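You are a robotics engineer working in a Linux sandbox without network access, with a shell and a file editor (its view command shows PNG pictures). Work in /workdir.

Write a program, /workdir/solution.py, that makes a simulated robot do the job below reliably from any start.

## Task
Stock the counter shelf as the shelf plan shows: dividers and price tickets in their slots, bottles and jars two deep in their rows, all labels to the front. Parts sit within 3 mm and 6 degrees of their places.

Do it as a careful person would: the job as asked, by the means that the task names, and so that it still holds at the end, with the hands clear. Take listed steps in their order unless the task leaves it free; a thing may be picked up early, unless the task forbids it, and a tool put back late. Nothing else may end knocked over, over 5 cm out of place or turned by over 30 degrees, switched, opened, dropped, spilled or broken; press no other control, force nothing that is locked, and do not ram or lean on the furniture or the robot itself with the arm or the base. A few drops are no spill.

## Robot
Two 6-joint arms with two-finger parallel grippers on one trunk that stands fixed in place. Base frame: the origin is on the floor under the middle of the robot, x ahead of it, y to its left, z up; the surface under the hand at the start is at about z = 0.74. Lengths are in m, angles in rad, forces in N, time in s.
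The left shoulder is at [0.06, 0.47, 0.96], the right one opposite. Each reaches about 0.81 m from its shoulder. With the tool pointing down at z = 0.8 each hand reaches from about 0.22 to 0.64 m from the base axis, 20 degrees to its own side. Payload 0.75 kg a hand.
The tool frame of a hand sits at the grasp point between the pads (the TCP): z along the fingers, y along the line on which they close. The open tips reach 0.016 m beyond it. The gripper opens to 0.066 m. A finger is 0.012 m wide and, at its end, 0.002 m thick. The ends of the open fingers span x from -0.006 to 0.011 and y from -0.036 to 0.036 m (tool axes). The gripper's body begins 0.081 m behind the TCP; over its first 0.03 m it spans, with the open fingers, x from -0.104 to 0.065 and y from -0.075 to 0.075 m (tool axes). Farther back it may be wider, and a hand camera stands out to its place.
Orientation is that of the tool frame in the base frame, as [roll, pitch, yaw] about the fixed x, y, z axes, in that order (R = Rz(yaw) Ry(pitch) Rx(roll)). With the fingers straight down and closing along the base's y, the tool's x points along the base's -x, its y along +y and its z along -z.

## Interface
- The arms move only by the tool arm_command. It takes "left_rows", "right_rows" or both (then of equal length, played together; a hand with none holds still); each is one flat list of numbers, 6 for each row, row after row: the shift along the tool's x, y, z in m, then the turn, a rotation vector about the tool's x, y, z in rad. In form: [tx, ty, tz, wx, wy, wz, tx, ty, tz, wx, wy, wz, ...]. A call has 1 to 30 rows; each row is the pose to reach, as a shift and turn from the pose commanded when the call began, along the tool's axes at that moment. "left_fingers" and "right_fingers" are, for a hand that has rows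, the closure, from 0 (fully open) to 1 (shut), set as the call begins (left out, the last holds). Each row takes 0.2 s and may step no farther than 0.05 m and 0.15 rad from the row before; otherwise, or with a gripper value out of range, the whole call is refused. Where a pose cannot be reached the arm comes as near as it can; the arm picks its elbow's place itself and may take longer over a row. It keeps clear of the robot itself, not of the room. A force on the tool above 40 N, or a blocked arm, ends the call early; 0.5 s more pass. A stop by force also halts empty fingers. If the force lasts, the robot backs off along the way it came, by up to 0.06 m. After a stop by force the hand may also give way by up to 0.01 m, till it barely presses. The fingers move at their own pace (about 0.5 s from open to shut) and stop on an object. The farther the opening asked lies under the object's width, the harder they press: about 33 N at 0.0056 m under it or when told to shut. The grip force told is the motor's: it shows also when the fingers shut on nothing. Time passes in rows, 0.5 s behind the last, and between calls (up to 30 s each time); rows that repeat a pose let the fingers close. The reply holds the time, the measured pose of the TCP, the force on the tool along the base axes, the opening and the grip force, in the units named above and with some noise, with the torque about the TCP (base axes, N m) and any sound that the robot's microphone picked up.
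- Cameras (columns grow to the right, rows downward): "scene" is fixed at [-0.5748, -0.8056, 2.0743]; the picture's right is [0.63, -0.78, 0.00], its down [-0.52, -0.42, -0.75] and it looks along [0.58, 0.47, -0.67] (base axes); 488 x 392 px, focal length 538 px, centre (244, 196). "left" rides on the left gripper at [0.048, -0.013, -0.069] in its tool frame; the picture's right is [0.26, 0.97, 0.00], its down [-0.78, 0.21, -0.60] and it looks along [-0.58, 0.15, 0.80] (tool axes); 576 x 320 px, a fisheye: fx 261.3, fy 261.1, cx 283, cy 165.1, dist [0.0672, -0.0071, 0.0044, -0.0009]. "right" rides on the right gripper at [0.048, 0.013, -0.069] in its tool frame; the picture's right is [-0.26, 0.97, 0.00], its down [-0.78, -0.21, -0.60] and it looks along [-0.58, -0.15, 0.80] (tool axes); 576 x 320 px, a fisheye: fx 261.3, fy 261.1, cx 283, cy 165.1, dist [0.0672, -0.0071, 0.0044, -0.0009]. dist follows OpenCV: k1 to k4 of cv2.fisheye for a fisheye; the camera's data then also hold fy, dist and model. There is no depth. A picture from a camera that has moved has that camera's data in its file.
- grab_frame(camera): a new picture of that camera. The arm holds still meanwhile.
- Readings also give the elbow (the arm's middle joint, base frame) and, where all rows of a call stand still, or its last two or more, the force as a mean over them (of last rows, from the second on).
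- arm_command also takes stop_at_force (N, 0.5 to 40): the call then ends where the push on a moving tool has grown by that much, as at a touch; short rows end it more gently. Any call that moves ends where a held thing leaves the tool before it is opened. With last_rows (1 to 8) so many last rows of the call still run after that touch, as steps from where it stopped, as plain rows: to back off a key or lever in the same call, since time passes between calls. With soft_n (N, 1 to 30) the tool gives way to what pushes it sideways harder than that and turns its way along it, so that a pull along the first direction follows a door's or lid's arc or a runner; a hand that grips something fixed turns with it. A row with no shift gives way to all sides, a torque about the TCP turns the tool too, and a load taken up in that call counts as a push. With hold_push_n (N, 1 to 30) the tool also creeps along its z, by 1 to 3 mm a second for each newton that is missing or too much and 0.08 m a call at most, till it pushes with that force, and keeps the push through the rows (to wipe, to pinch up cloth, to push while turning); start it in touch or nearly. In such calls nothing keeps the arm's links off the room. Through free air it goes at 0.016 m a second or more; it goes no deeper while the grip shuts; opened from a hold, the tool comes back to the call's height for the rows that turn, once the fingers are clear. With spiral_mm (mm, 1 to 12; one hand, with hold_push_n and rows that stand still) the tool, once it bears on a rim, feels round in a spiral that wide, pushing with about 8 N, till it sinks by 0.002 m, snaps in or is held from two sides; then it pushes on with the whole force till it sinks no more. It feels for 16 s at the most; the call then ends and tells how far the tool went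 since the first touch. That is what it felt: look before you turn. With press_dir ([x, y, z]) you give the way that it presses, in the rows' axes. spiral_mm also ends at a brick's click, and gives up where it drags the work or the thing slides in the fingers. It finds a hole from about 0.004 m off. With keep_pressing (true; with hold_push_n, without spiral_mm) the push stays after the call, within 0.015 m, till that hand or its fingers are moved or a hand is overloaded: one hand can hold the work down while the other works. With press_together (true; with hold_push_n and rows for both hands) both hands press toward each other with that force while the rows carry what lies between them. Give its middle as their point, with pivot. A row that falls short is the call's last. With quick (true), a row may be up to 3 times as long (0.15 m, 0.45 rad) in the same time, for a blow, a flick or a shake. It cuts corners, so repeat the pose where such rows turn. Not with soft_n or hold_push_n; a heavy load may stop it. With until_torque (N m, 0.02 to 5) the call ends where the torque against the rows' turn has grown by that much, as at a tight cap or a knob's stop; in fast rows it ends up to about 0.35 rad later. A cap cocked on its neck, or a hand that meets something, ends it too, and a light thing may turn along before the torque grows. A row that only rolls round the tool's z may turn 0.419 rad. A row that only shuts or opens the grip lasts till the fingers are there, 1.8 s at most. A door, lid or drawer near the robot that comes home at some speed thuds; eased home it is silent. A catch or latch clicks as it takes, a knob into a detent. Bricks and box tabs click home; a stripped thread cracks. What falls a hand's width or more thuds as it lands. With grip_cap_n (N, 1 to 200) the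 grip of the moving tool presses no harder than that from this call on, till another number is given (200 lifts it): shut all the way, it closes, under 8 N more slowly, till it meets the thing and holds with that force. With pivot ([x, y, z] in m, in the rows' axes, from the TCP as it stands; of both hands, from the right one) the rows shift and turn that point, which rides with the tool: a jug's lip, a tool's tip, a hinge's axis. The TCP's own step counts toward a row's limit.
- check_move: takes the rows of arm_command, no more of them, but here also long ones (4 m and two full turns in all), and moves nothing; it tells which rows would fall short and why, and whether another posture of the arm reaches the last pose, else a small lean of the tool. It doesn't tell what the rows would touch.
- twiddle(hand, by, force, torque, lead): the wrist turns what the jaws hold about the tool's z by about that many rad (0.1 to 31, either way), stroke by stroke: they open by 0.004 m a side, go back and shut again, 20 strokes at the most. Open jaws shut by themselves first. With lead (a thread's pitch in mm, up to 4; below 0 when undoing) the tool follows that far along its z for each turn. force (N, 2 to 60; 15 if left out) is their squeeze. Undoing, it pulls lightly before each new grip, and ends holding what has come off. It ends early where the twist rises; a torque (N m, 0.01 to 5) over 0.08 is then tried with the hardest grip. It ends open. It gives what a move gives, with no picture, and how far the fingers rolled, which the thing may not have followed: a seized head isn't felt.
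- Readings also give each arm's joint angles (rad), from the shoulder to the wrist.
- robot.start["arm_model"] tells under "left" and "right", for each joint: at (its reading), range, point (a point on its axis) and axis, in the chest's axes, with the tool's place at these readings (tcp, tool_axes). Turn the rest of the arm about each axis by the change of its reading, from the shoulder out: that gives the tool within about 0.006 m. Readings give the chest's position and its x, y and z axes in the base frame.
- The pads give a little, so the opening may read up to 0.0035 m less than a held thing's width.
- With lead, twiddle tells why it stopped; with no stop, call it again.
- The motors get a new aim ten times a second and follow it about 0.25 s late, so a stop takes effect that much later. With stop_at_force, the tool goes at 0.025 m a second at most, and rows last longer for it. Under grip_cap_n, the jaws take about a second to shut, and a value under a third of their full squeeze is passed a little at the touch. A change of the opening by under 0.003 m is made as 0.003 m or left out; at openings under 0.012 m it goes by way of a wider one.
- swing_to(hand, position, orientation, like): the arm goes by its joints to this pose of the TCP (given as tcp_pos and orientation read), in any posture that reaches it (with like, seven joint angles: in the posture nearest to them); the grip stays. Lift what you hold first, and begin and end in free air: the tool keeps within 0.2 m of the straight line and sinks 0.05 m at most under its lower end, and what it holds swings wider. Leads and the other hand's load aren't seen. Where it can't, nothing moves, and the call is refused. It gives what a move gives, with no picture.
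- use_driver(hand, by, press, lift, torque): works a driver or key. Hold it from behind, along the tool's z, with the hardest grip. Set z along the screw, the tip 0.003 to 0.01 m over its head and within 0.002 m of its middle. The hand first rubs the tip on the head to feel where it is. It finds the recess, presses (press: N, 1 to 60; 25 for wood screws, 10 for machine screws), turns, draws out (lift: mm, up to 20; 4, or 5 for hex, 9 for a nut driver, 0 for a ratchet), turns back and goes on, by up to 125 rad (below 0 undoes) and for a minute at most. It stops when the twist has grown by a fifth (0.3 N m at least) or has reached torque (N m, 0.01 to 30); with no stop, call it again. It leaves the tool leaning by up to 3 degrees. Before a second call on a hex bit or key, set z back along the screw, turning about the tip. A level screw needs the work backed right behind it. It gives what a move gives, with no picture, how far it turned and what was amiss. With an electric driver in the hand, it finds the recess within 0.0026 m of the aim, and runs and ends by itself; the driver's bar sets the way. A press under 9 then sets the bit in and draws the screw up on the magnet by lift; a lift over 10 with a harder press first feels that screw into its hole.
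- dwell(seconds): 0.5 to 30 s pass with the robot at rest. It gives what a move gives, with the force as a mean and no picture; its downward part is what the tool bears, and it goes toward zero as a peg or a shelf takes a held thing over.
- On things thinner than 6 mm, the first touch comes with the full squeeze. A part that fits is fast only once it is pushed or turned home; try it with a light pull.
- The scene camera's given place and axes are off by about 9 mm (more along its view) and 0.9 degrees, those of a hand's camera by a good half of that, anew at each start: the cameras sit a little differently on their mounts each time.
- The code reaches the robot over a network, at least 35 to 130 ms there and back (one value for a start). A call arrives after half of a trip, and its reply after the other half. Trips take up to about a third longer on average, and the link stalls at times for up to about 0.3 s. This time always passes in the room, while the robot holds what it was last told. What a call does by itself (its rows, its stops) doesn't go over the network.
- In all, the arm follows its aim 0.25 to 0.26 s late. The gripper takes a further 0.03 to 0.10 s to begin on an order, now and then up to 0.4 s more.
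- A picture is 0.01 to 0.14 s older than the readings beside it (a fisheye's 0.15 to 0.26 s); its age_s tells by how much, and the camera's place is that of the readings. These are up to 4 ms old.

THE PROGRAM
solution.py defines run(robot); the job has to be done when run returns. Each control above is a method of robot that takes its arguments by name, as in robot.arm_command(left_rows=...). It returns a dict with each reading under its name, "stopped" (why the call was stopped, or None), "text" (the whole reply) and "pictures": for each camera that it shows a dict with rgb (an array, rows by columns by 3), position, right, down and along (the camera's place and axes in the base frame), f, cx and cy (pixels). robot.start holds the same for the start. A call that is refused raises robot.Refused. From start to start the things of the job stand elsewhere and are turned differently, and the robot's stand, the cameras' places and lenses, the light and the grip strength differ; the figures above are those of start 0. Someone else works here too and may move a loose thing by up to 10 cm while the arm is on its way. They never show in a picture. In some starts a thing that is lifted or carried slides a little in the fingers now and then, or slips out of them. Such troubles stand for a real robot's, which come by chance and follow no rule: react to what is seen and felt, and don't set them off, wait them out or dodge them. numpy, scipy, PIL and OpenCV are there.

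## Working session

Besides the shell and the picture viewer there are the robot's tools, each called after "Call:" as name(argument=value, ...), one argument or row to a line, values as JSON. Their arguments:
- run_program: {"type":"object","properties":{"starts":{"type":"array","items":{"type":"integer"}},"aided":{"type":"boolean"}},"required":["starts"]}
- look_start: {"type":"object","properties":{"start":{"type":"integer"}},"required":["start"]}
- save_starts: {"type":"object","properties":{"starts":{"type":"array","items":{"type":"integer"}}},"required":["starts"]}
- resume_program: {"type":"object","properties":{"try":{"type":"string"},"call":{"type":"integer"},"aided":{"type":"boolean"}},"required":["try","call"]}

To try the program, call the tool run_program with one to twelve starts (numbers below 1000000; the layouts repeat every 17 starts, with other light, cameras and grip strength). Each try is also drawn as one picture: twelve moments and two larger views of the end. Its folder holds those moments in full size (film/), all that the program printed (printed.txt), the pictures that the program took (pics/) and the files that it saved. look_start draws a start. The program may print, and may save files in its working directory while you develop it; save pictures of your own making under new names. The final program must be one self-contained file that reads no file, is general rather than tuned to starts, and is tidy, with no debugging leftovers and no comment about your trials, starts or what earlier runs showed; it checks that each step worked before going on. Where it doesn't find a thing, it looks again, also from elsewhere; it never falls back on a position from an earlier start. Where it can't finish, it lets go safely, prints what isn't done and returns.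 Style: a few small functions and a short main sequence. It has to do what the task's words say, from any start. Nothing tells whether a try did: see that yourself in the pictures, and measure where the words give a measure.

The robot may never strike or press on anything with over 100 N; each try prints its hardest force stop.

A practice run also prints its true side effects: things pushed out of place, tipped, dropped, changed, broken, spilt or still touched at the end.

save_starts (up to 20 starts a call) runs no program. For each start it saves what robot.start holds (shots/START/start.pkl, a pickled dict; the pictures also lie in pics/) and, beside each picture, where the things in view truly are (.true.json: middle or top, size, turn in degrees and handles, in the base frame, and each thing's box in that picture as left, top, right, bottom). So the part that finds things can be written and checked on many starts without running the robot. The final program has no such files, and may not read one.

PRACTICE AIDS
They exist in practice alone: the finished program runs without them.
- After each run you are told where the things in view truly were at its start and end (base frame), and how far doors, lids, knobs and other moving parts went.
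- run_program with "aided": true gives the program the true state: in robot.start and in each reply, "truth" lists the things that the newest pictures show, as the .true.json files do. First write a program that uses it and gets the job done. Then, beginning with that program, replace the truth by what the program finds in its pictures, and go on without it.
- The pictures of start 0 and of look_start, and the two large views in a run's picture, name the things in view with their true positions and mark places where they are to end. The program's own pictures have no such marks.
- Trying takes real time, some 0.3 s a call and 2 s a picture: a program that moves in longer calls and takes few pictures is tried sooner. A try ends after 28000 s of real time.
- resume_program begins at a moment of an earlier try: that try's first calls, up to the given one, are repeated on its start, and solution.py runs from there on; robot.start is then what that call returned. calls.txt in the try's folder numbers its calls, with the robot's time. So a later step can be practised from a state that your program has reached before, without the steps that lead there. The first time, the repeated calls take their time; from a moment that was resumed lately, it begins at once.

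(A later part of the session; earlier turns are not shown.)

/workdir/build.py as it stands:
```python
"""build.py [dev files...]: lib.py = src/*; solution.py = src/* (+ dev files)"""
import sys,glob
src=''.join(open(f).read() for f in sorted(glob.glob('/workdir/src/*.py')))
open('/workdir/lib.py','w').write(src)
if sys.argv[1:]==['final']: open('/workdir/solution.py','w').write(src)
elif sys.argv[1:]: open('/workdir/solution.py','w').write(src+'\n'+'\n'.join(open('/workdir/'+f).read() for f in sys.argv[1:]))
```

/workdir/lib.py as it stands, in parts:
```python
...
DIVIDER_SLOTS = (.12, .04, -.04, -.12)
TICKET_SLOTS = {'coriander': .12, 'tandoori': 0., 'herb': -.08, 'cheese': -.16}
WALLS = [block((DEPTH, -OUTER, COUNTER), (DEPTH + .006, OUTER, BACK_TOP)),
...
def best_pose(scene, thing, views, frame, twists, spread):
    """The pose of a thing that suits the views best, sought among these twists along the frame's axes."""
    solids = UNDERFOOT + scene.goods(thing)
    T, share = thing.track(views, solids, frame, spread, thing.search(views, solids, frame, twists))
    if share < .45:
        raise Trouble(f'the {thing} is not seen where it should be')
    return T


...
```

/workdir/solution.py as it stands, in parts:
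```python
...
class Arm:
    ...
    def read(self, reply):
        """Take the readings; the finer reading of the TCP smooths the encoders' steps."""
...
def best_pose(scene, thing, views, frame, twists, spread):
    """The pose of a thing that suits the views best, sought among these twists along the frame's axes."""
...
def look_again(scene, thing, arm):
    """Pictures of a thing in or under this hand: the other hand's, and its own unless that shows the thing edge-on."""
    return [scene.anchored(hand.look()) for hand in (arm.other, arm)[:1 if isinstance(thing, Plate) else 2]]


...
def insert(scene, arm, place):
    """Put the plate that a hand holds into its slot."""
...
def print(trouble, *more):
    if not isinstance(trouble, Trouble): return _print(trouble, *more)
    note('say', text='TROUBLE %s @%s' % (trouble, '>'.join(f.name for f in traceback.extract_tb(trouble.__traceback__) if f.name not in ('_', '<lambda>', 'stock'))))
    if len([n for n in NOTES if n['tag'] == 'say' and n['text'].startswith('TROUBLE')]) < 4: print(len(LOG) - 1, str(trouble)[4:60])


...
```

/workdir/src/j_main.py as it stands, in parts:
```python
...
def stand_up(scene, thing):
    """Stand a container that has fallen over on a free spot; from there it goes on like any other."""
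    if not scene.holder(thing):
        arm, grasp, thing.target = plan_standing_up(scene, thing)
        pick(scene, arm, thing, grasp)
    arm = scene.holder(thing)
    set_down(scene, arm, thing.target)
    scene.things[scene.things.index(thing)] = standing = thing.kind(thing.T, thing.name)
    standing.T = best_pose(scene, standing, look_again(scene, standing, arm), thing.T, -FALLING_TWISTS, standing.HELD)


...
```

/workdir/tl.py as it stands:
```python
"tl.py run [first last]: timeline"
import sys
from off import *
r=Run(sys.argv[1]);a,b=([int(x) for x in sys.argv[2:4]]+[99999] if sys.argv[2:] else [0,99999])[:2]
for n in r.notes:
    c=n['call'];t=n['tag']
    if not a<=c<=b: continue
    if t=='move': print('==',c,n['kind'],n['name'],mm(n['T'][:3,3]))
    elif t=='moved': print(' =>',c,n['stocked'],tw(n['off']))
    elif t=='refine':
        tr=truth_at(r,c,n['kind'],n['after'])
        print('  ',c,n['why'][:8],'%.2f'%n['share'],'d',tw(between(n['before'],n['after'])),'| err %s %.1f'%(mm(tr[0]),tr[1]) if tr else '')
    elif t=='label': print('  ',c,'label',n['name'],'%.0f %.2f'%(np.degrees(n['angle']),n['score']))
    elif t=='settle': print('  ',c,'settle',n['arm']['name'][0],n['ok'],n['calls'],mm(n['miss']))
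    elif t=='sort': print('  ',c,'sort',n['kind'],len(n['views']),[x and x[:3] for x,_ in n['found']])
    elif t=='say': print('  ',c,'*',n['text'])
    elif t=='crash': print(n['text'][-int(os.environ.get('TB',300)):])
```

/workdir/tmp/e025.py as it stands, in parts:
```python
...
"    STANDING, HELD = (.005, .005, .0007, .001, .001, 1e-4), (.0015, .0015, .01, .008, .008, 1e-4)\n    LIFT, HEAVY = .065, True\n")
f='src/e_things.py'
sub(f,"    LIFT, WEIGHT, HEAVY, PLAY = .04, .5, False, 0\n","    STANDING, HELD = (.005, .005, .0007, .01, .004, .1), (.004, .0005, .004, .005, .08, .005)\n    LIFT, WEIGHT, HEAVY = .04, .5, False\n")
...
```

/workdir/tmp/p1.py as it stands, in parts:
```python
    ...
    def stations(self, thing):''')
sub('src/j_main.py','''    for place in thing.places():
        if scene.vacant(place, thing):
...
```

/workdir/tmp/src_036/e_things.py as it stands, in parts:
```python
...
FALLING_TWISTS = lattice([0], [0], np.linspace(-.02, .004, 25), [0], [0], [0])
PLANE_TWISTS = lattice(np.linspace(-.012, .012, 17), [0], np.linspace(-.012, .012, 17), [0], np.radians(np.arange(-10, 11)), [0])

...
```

View /workdir/runs/037_start265/film.png

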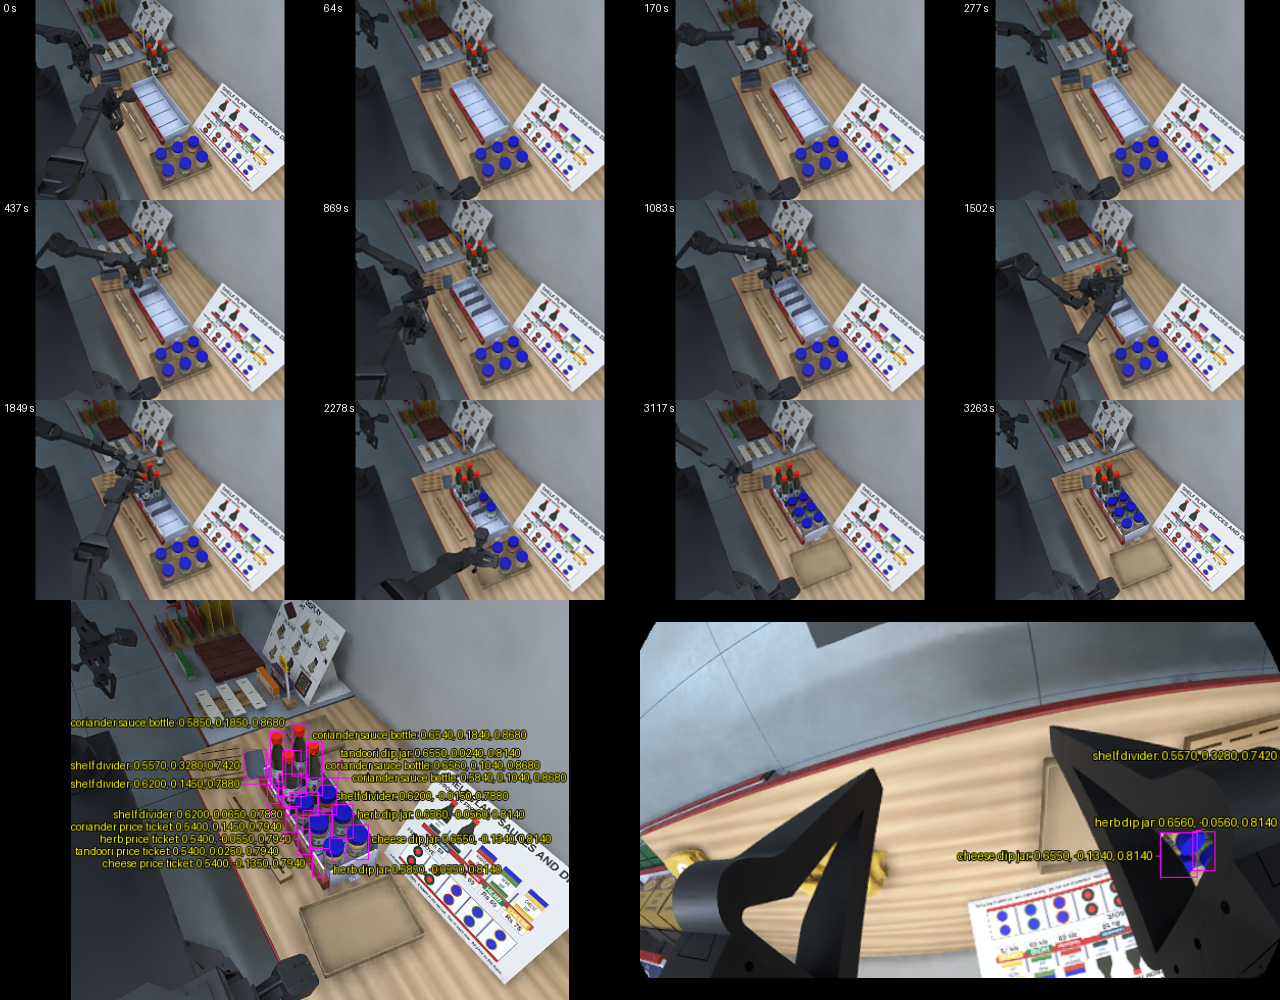

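```bash
cd /workdir && export OMP_NUM_THREADS=1 OPENBLAS_NUM_THREADS=1; python3 tl.py 037_start264 625 700 | grep -v "settle\|label" | cut -c1-190; echo; for s in 265 282 267; do echo $s; python3 tl.py 037_start$s 380 1000 | grep "^==.*Bottle\|TROUBLE\|TOPPLE\|stood\|stand_up" | cut -c1-150 | sed 's/coriander //; s/where it should be//'; done
```

```text
   626 sort FallenJar 3 ['her']
   626 * stand_up herb jar -64.3 -212.5 784.9 axis -37.5 -91.5 14.9
   626 * pick r tilt 21 heading 67 cam over
   629 take 0.80 d -3.1 6.8 3.3/-9.3 -3.9 -0.0 
   639 inspect 0.77 d 0.0 0.5 0.5/-0.1 -0.0 -0.0 
   648 * stood -49.0 -176.8 839.7
== 648 Jar herb -48.3 -177.1 848.5
   651 look_clo 0.44 d 0.0 -0.0 -0.0/0.0 0.0 -0.0 | err 0.6 -0.1 20.5 -0.2
 => 651 False 97.1 -103.3 -9.5/-0.1 -0.0 -56.2
   651 * TROUBLE the herb jar is not seen where it should be @move_container>look_closely>refine>best_pose
   654 sort Jar 1 ['her', 'che', 'che', 'tan']
   656 sort Jar 2 ['tan', 'her', 'che', 'che']
   658 sort Jar 3 ['her', 'tan', 'che', 'che']
== 658 Jar cheese 33.5 -311.7 832.8
   660 look_clo 0.83 d 0.4 -0.2 0.1/0.0 0.0 -0.0 | err 0.8 0.1 0.9 73.0
   660 * pick r tilt 40 heading 57 cam under
   663 take 0.88 d -0.3 0.2 -0.6/-0.0 -0.0 -0.0 | err 0.9 0.5 0.3 -0.1
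 => 667 False 151.8 -20.8 -3.6/0.3 0.0 16.8
   667 * TROUBLE the right arm has stopped: stopped in row 8 (right hand): the held thing left the tool; the commanded pose is now the measured one @move_container>pick>rise>follow>send
   675 sort Jar 1 ['her', 'tan', 'che', 'che']
   677 sort Jar 2 ['tan', 'her', 'che', 'che']
   679 sort Jar 3 ['tan', 'her', 'che', 'che']
== 679 Jar cheese 34.5 -309.9 833.1
   681 look_clo 0.87 d -0.1 0.0 -0.3/0.0 0.0 0.0 | err 0.4 0.1 0.7 80.0
   681 * pick r tilt 40 heading 56 cam over
   685 take 0.87 d -0.1 0.1 0.4/0.0 0.0 0.0 | err 0.4 0.3 1.1 0.9
   694 inspect 0.74 d 0.2 -0.5 -0.7/0.0 0.0 -0.0 | err -0.4 0.0 1.0 0.9

265
== 414 Bottle 213.9 276.6 941.4
== 442 Bottle 218.5 352.6 941.5
   456 * TOPPLE bottle 13.8 290.9 785.0 95.2 30.6 -0.0
   458 * TROUBLE the test has laid it over @move_container
   507 * stand_up bottle 205.3 350.8 775.8 axis 95.5 29.5 3.9
   530 * stood 55.5 159.9 966.0
== 530 Bottle 55.1 159.6 965.8
== 554 Bottle 125.6 157.7 966.5
== 576 Bottle 289.9 272.3 941.7
== 611 Bottle 218.0 354.1 941.2
== 638 Bottle 53.6 76.7 966.6
== 661 Bottle 53.1 79.1 966.8
== 684 Bottle 294.2 348.5 941.6
== 709 Bottle 54.2 160.2 967.2
== 733 Bottle 54.2 159.1 966.2
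== 756 Bottle 53.2 159.0 966.0
== 777 Bottle 54.8 157.8 966.4
   955 * TOPPLE cheese jar -104.6 -420.3 795.0 1.2 -100.0 0.0
   957 * TROUBLE the test has laid it over @move_container
282
== 408 Bottle 214.0 276.7 941.2
== 433 Bottle 218.2 352.7 941.4
   445 * TROUBLE the left arm has stopped: stopped in row 13 (left hand): the held thing left the tool; the commanded pose is now the measured one @mo
== 457 Bottle 214.7 349.5 942.0
   471 * TROUBLE the bottle is not seen  @move_container>set_down>inspect>refine>best_pose
== 473 Bottle 56.3 158.5 1033.8
   477 * TROUBLE the bottle is not seen  @move_container>set_down>inspect>refine>best_pose
== 479 Bottle 57.0 158.3 1032.0
== 496 Bottle 290.0 272.6 941.8
== 523 Bottle 219.4 349.4 942.0
   534 * TOPPLE bottle -35.2 367.0 785.0 88.7 -46.3 -0.0
   536 * TROUBLE the test has laid it over @move_container
== 582 Bottle 295.2 348.7 941.9
== 608 Bottle 214.3 277.3 941.9
   638 * stand_up bottle 166.3 265.5 757.8 axis 86.9 -47.2 -15.1
   638 * TROUBLE no hand can stand the bottle up @stand_up>plan_standing_up
   683 * stand_up bottle 165.6 265.3 756.4 axis 86.8 -47.2 -15.4
   683 * TROUBLE no hand can stand the bottle up @stand_up>plan_standing_up
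== 728 Bottle 53.1 156.4 967.0
== 750 Bottle 55.5 80.5 965.5
== 774 Bottle 127.3 159.3 966.7
== 799 Bottle 125.0 157.7 967.3
   824 * stand_up bottle 166.4 265.7 758.8 axis 88.6 -46.2 -3.2
   849 * stood 55.0 159.6 966.0
== 849 Bottle 53.3 158.1 967.1
== 873 Bottle 53.4 158.5 967.1
   881 * TROUBLE the left arm has stopped: stopped in row 13 (left hand): the held thing left the tool; the commanded pose is now the measured one @mo
== 894 Bottle 53.6 160.6 965.9
== 922 Bottle 53.9 157.8 966.5
267
== 400 Bottle 209.7 255.9 938.7
   416 * TOPPLE bottle -96.0 138.2 785.0 19.9 -98.0 -0.0
   418 * TROUBLE the test has laid it over @move_container
== 473 Bottle 231.0 329.3 938.3
== 544 Bottle 55.2 160.4 966.0
   567 * stand_up bottle -95.8 -90.4 780.4 axis -0.1 -100.0 -2.5
   590 * stood 54.4 -79.6 966.0
== 590 Bottle 54.1 -79.3 966.0
== 618 Bottle 54.2 0.8 966.5
== 642 Bottle 55.5 159.4 967.4
== 668 Bottle 58.4 161.7 965.8
   800 * TOPPLE herb jar -77.9 -256.0 795.0 -17.8 -98.4 0.0
   802 * TROUBLE the test has laid it over @move_container
   845 * stand_up herb jar -31.7 -386.7 768.4 axis 4.4 -99.8 -4.1
   845 * TROUBLE no hand can stand the herb jar up @stand_up>plan_standing_up
   910 * stand_up herb jar -30.3 -386.0 770.5 axis 5.4 -99.9 -0.7
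   935 * stood -11.3 -405.8 832.4
```

```bash
cd /workdir && export OMP_NUM_THREADS=1 OPENBLAS_NUM_THREADS=1; python3 tl.py 037_start265 611 805 | grep  "pick\|=>\|==\|move_con" | cut -c1-120; python3 tl.py 037_start282 845 950 | grep  "pick\|=>\|==\|move_con" | cut -c1-120
```

```text
   611 move_con 0.75 d 0.4 -0.3 -1.0/-0.0 -0.0 0.0 | err -1.0 -0.9 1.2 -4.3
 => 611 False -194.1 93.0 -24.8/0.0 -0.0 66.9
== 611 Bottle coriander 218.0 354.1 941.2
   611 * pick l tilt 60 heading -18 cam under
   638 move_con 0.81 d 2.7 -1.4 0.6/0.0 0.0 0.0 | err -0.4 -0.2 0.6 1.0
 => 638 False 3.3 -1.4 0.6/0.0 0.0 0.0
== 638 Bottle coriander 53.6 76.7 966.6
   638 * pick l tilt 60 heading -55 cam over
   661 move_con 0.92 d 0.5 -1.2 0.8/-0.0 0.0 -0.0 | err -0.9 0.1 0.8 -0.2
 => 661 False 0.9 -1.9 0.8/-0.0 0.0 -0.2
== 661 Bottle coriander 53.1 79.1 966.8
   661 * pick l tilt 60 heading -55 cam over
   684 move_con 0.91 d 0.4 -1.4 0.6/0.0 -0.0 -0.0 | err -0.3 0.4 0.6 -1.1
 => 684 True 0.6 -1.4 0.6/0.0 -0.0 0.2
== 684 Bottle coriander 294.2 348.5 941.6
   688 * pick l tilt 80 heading -13 cam over
   709 move_con 0.82 d 0.4 0.8 1.2/-0.1 -0.1 0.0 | err -0.7 0.3 1.2 0.1
 => 709 False -0.2 -70.8 1.2/-0.1 0.1 -144.9
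== 709 Bottle coriander 54.2 160.2 967.2
   709 * pick l tilt 40 heading -60 cam under
   733 move_con 0.92 d 0.5 0.8 0.2/-0.0 0.0 0.0 | err 0.2 0.1 0.2 -0.1
 => 733 False 0.9 -0.8 0.2/0.0 0.0 -80.1
== 733 Bottle coriander 54.2 159.1 966.2
   733 * pick l tilt 50 heading -70 cam under
   756 move_con 0.81 d 0.6 -1.5 0.0/0.0 0.0 0.0 | err -0.8 0.0 0.0 -1.4
 => 756 False 1.0 -1.8 0.0/0.0 0.0 -0.4
== 756 Bottle coriander 53.2 159.0 966.0
   756 * pick l tilt 40 heading -0 cam under
   777 move_con 0.88 d 1.5 -0.1 0.4/0.0 0.0 0.0 | err -0.2 -0.1 0.4 -1.2
 => 777 False 2.2 -0.2 0.4/0.0 0.0 -0.2
== 777 Bottle coriander 54.8 157.8 966.4
   777 * pick l tilt 40 heading -0 cam under
   802 move_con 0.87 d 1.2 -0.7 0.4/0.0 0.0 0.0 | err -0.1 -0.6 0.4 -0.4
 => 802 True 0.6 -0.1 0.4/0.0 0.0 0.6
== 802 Jar tandoori -54.4 -362.0 832.3
   805 * pick r tilt 70 heading 58 cam under
== 849 Bottle coriander 53.3 158.1 967.1
   853 * pick l tilt 40 heading -64 cam under
   873 move_con 0.89 d 1.4 -1.7 1.1/0.0 0.0 -0.0 | err -0.6 -0.4 1.1 -0.5
 => 873 False 1.5 -1.6 1.1/0.0 0.0 -0.5
== 873 Bottle coriander 53.4 158.5 967.1
   873 * pick l tilt 40 heading -1 cam under
 => 881 False 0.4 -1.9 66.7/1.3 -0.2 -1.0
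   881 * TROUBLE the left arm has stopped: stopped in row 13 (left hand): the held thing left the tool; the commanded po
== 894 Bottle coriander 53.6 160.6 965.9
   896 * pick l tilt 40 heading 0 cam over
   922 move_con 0.81 d 2.3 -0.2 0.5/0.0 0.0 -0.0 | err -1.1 -1.2 0.5 -0.6
 => 922 False 2.2 -1.1 0.5/0.0 0.0 0.4
== 922 Bottle coriander 53.9 157.8 966.5
   922 * pick l tilt 40 heading 0 cam over
   947 move_con 0.86 d 0.4 -0.6 0.4/0.0 0.0 -0.0 | err -1.2 -0.7 0.4 -0.7
 => 947 True 0.7 -1.2 0.4/0.0 0.0 -0.7
== 947 Jar tandoori -54.4 -362.5 832.3
```

```bash
cd /workdir && python3 - <<'E'
import sys; sys.path.insert(0,'tmp'); from ed import *
sub('src/j_main.py','''    standing.T = best_pose(scene, standing, look_again(scene, standing, arm), thing.T, -FALLING_TWISTS, standing.HELD)
''','''    standing.T = best_pose(scene, standing, look_again(scene, standing, arm), thing.T, UP_OR_DOWN_TWISTS, standing.HELD)
''')
sub('src/e_things.py','''PLANE_TWISTS =''','''UP_OR_DOWN_TWISTS = np.vstack([FALLING_TWISTS, -FALLING_TWISTS])
PLANE_TWISTS =''')
sub('src/j_main.py','''"""Stand a container that has fallen over on a free spot; from there it goes on like any other."""''','''"""Stand a container that has fallen over on a free spot and see how high it stands; from there it goes on like any other."""''')
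E
python3 build.py && python3 build.py final && wc solution.py && head -40 solution.py && diff tmp/final_034.py solution.py | grep -c '^[<>]' && grep -n -i "start \|run \|trial\|debug\|truth\|TODO\|open(" solution.py | cut -c1-160
```

```text
  2029  13559 106194 solution.py
"""Stock the counter shelf: dividers, price tickets, bottles and jars, as the shelf plan shows.

All places are in the shelf's frame: origin under the middle of the red rail's front, x into the
shelf, y to the left, z up from the floor. Each arm first calibrates itself on the shelf's edges.
"""
from contextlib import suppress

import cv2
import numpy as np
from scipy.ndimage import gaussian_filter1d
from scipy.spatial.transform import Rotation

X, Y, Z = np.eye(3)


class Trouble(Exception):
    """A step did not work."""


# ---------------------------------------------------------------- poses

def turn(axis, angle):
    """Rotation matrices about axis 0, 1 or 2, for any array of angles."""
    R = np.zeros(np.shape(angle) + (3, 3))
    i, j = (axis + 1) % 3, (axis + 2) % 3
    R[..., axis, axis] = 1
    R[..., i, i] = R[..., j, j] = np.cos(angle)
    R[..., j, i] = np.sin(angle)
    R[..., i, j] = -np.sin(angle)
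    return R


def pose(p=(0, 0, 0), R=np.eye(3)):
    p, R = np.asarray(p, float), np.asarray(R, float)
    T = np.zeros(np.broadcast_shapes(p.shape[:-1], R.shape[:-2]) + (4, 4))
    T[..., :3, :3], T[..., :3, 3], T[..., 3, 3] = R, p, 1
    return T


def upright(x, y, z, yaw=0.):
219
518:        start = self.tool(q)
521:        return self.joints(start @ pose(t * step[:3], Rotation.from_rotvec(t * step[3:]).as_matrix()))
570:        """A path with the wrist set so that what is upright at its start stays upright."""
1499:    start = upright(*thing.T[:3, 3], steps * step - needed)
1523:            grasp = inv(thing.T) @ start @ grasps[k, heading]
```

```bash
cd /workdir && cat > tmp/lint.py <<'E'
"names that are defined but never used, or used but never defined"
import ast,builtins,re,symtable
s=open('solution.py').read();t=ast.parse(s)
defs=set()
for n in ast.walk(t):
    if isinstance(n,(ast.FunctionDef,ast.ClassDef)): defs.add(n.name)
    if isinstance(n,ast.Name) and isinstance(n.ctx,ast.Store) and n.id.isupper(): defs.add(n.id)
print('unused',[d for d in defs if len(re.findall(r'\b%s\b'%d,s))<2])
top=symtable.symtable(s,'s','exec');g={x.get_name() for x in top.get_symbols() if x.is_assigned() or x.is_imported() or x.is_namespace()}
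def walk(tb):
    for x in tb.get_symbols():
        if x.is_global() and x.is_referenced() and x.get_name() not in g and not hasattr(builtins,x.get_name()): print('undefined',tb.get_name(),x.get_name())
    for c in tb.get_children(): walk(c)
walk(top)
L=s.split('\n');print('longest',max(map(len,L)))
for i,l in enumerate(L):
    if re.match('(def|class) ',l) and not (L[i-1]=='' and (L[i-2]=='' or L[i-2].startswith('# ---'))): print('blank?',i+1,l)
print('triple blank',[i for i in range(len(L)-2) if L[i:i+3]==['']*3])
print(sorted([(n.end_lineno-n.lineno+1,n.name) for n in ast.walk(t) if isinstance(n,ast.FunctionDef)])[-6:])
E
python3 build.py final; python3 tmp/lint.py
```

```text
unused ['__str__', 'run']
longest 162
triple blank []
[(24, 'shelf_edges'), (25, 'calibrate'), (25, 'face'), (25, 'plan_standing_up'), (28, 'slide_in'), (39, 'plan_container')]
```

```bash
cd /workdir && cp solution.py tmp/final_038.py && rm -rf tmp/src_038 && cp -r src tmp/src_038; ls -d runs/*_start28[4-9] runs/*_start29? runs/*_start30? 2>/dev/null
```

```text
(no output)
```

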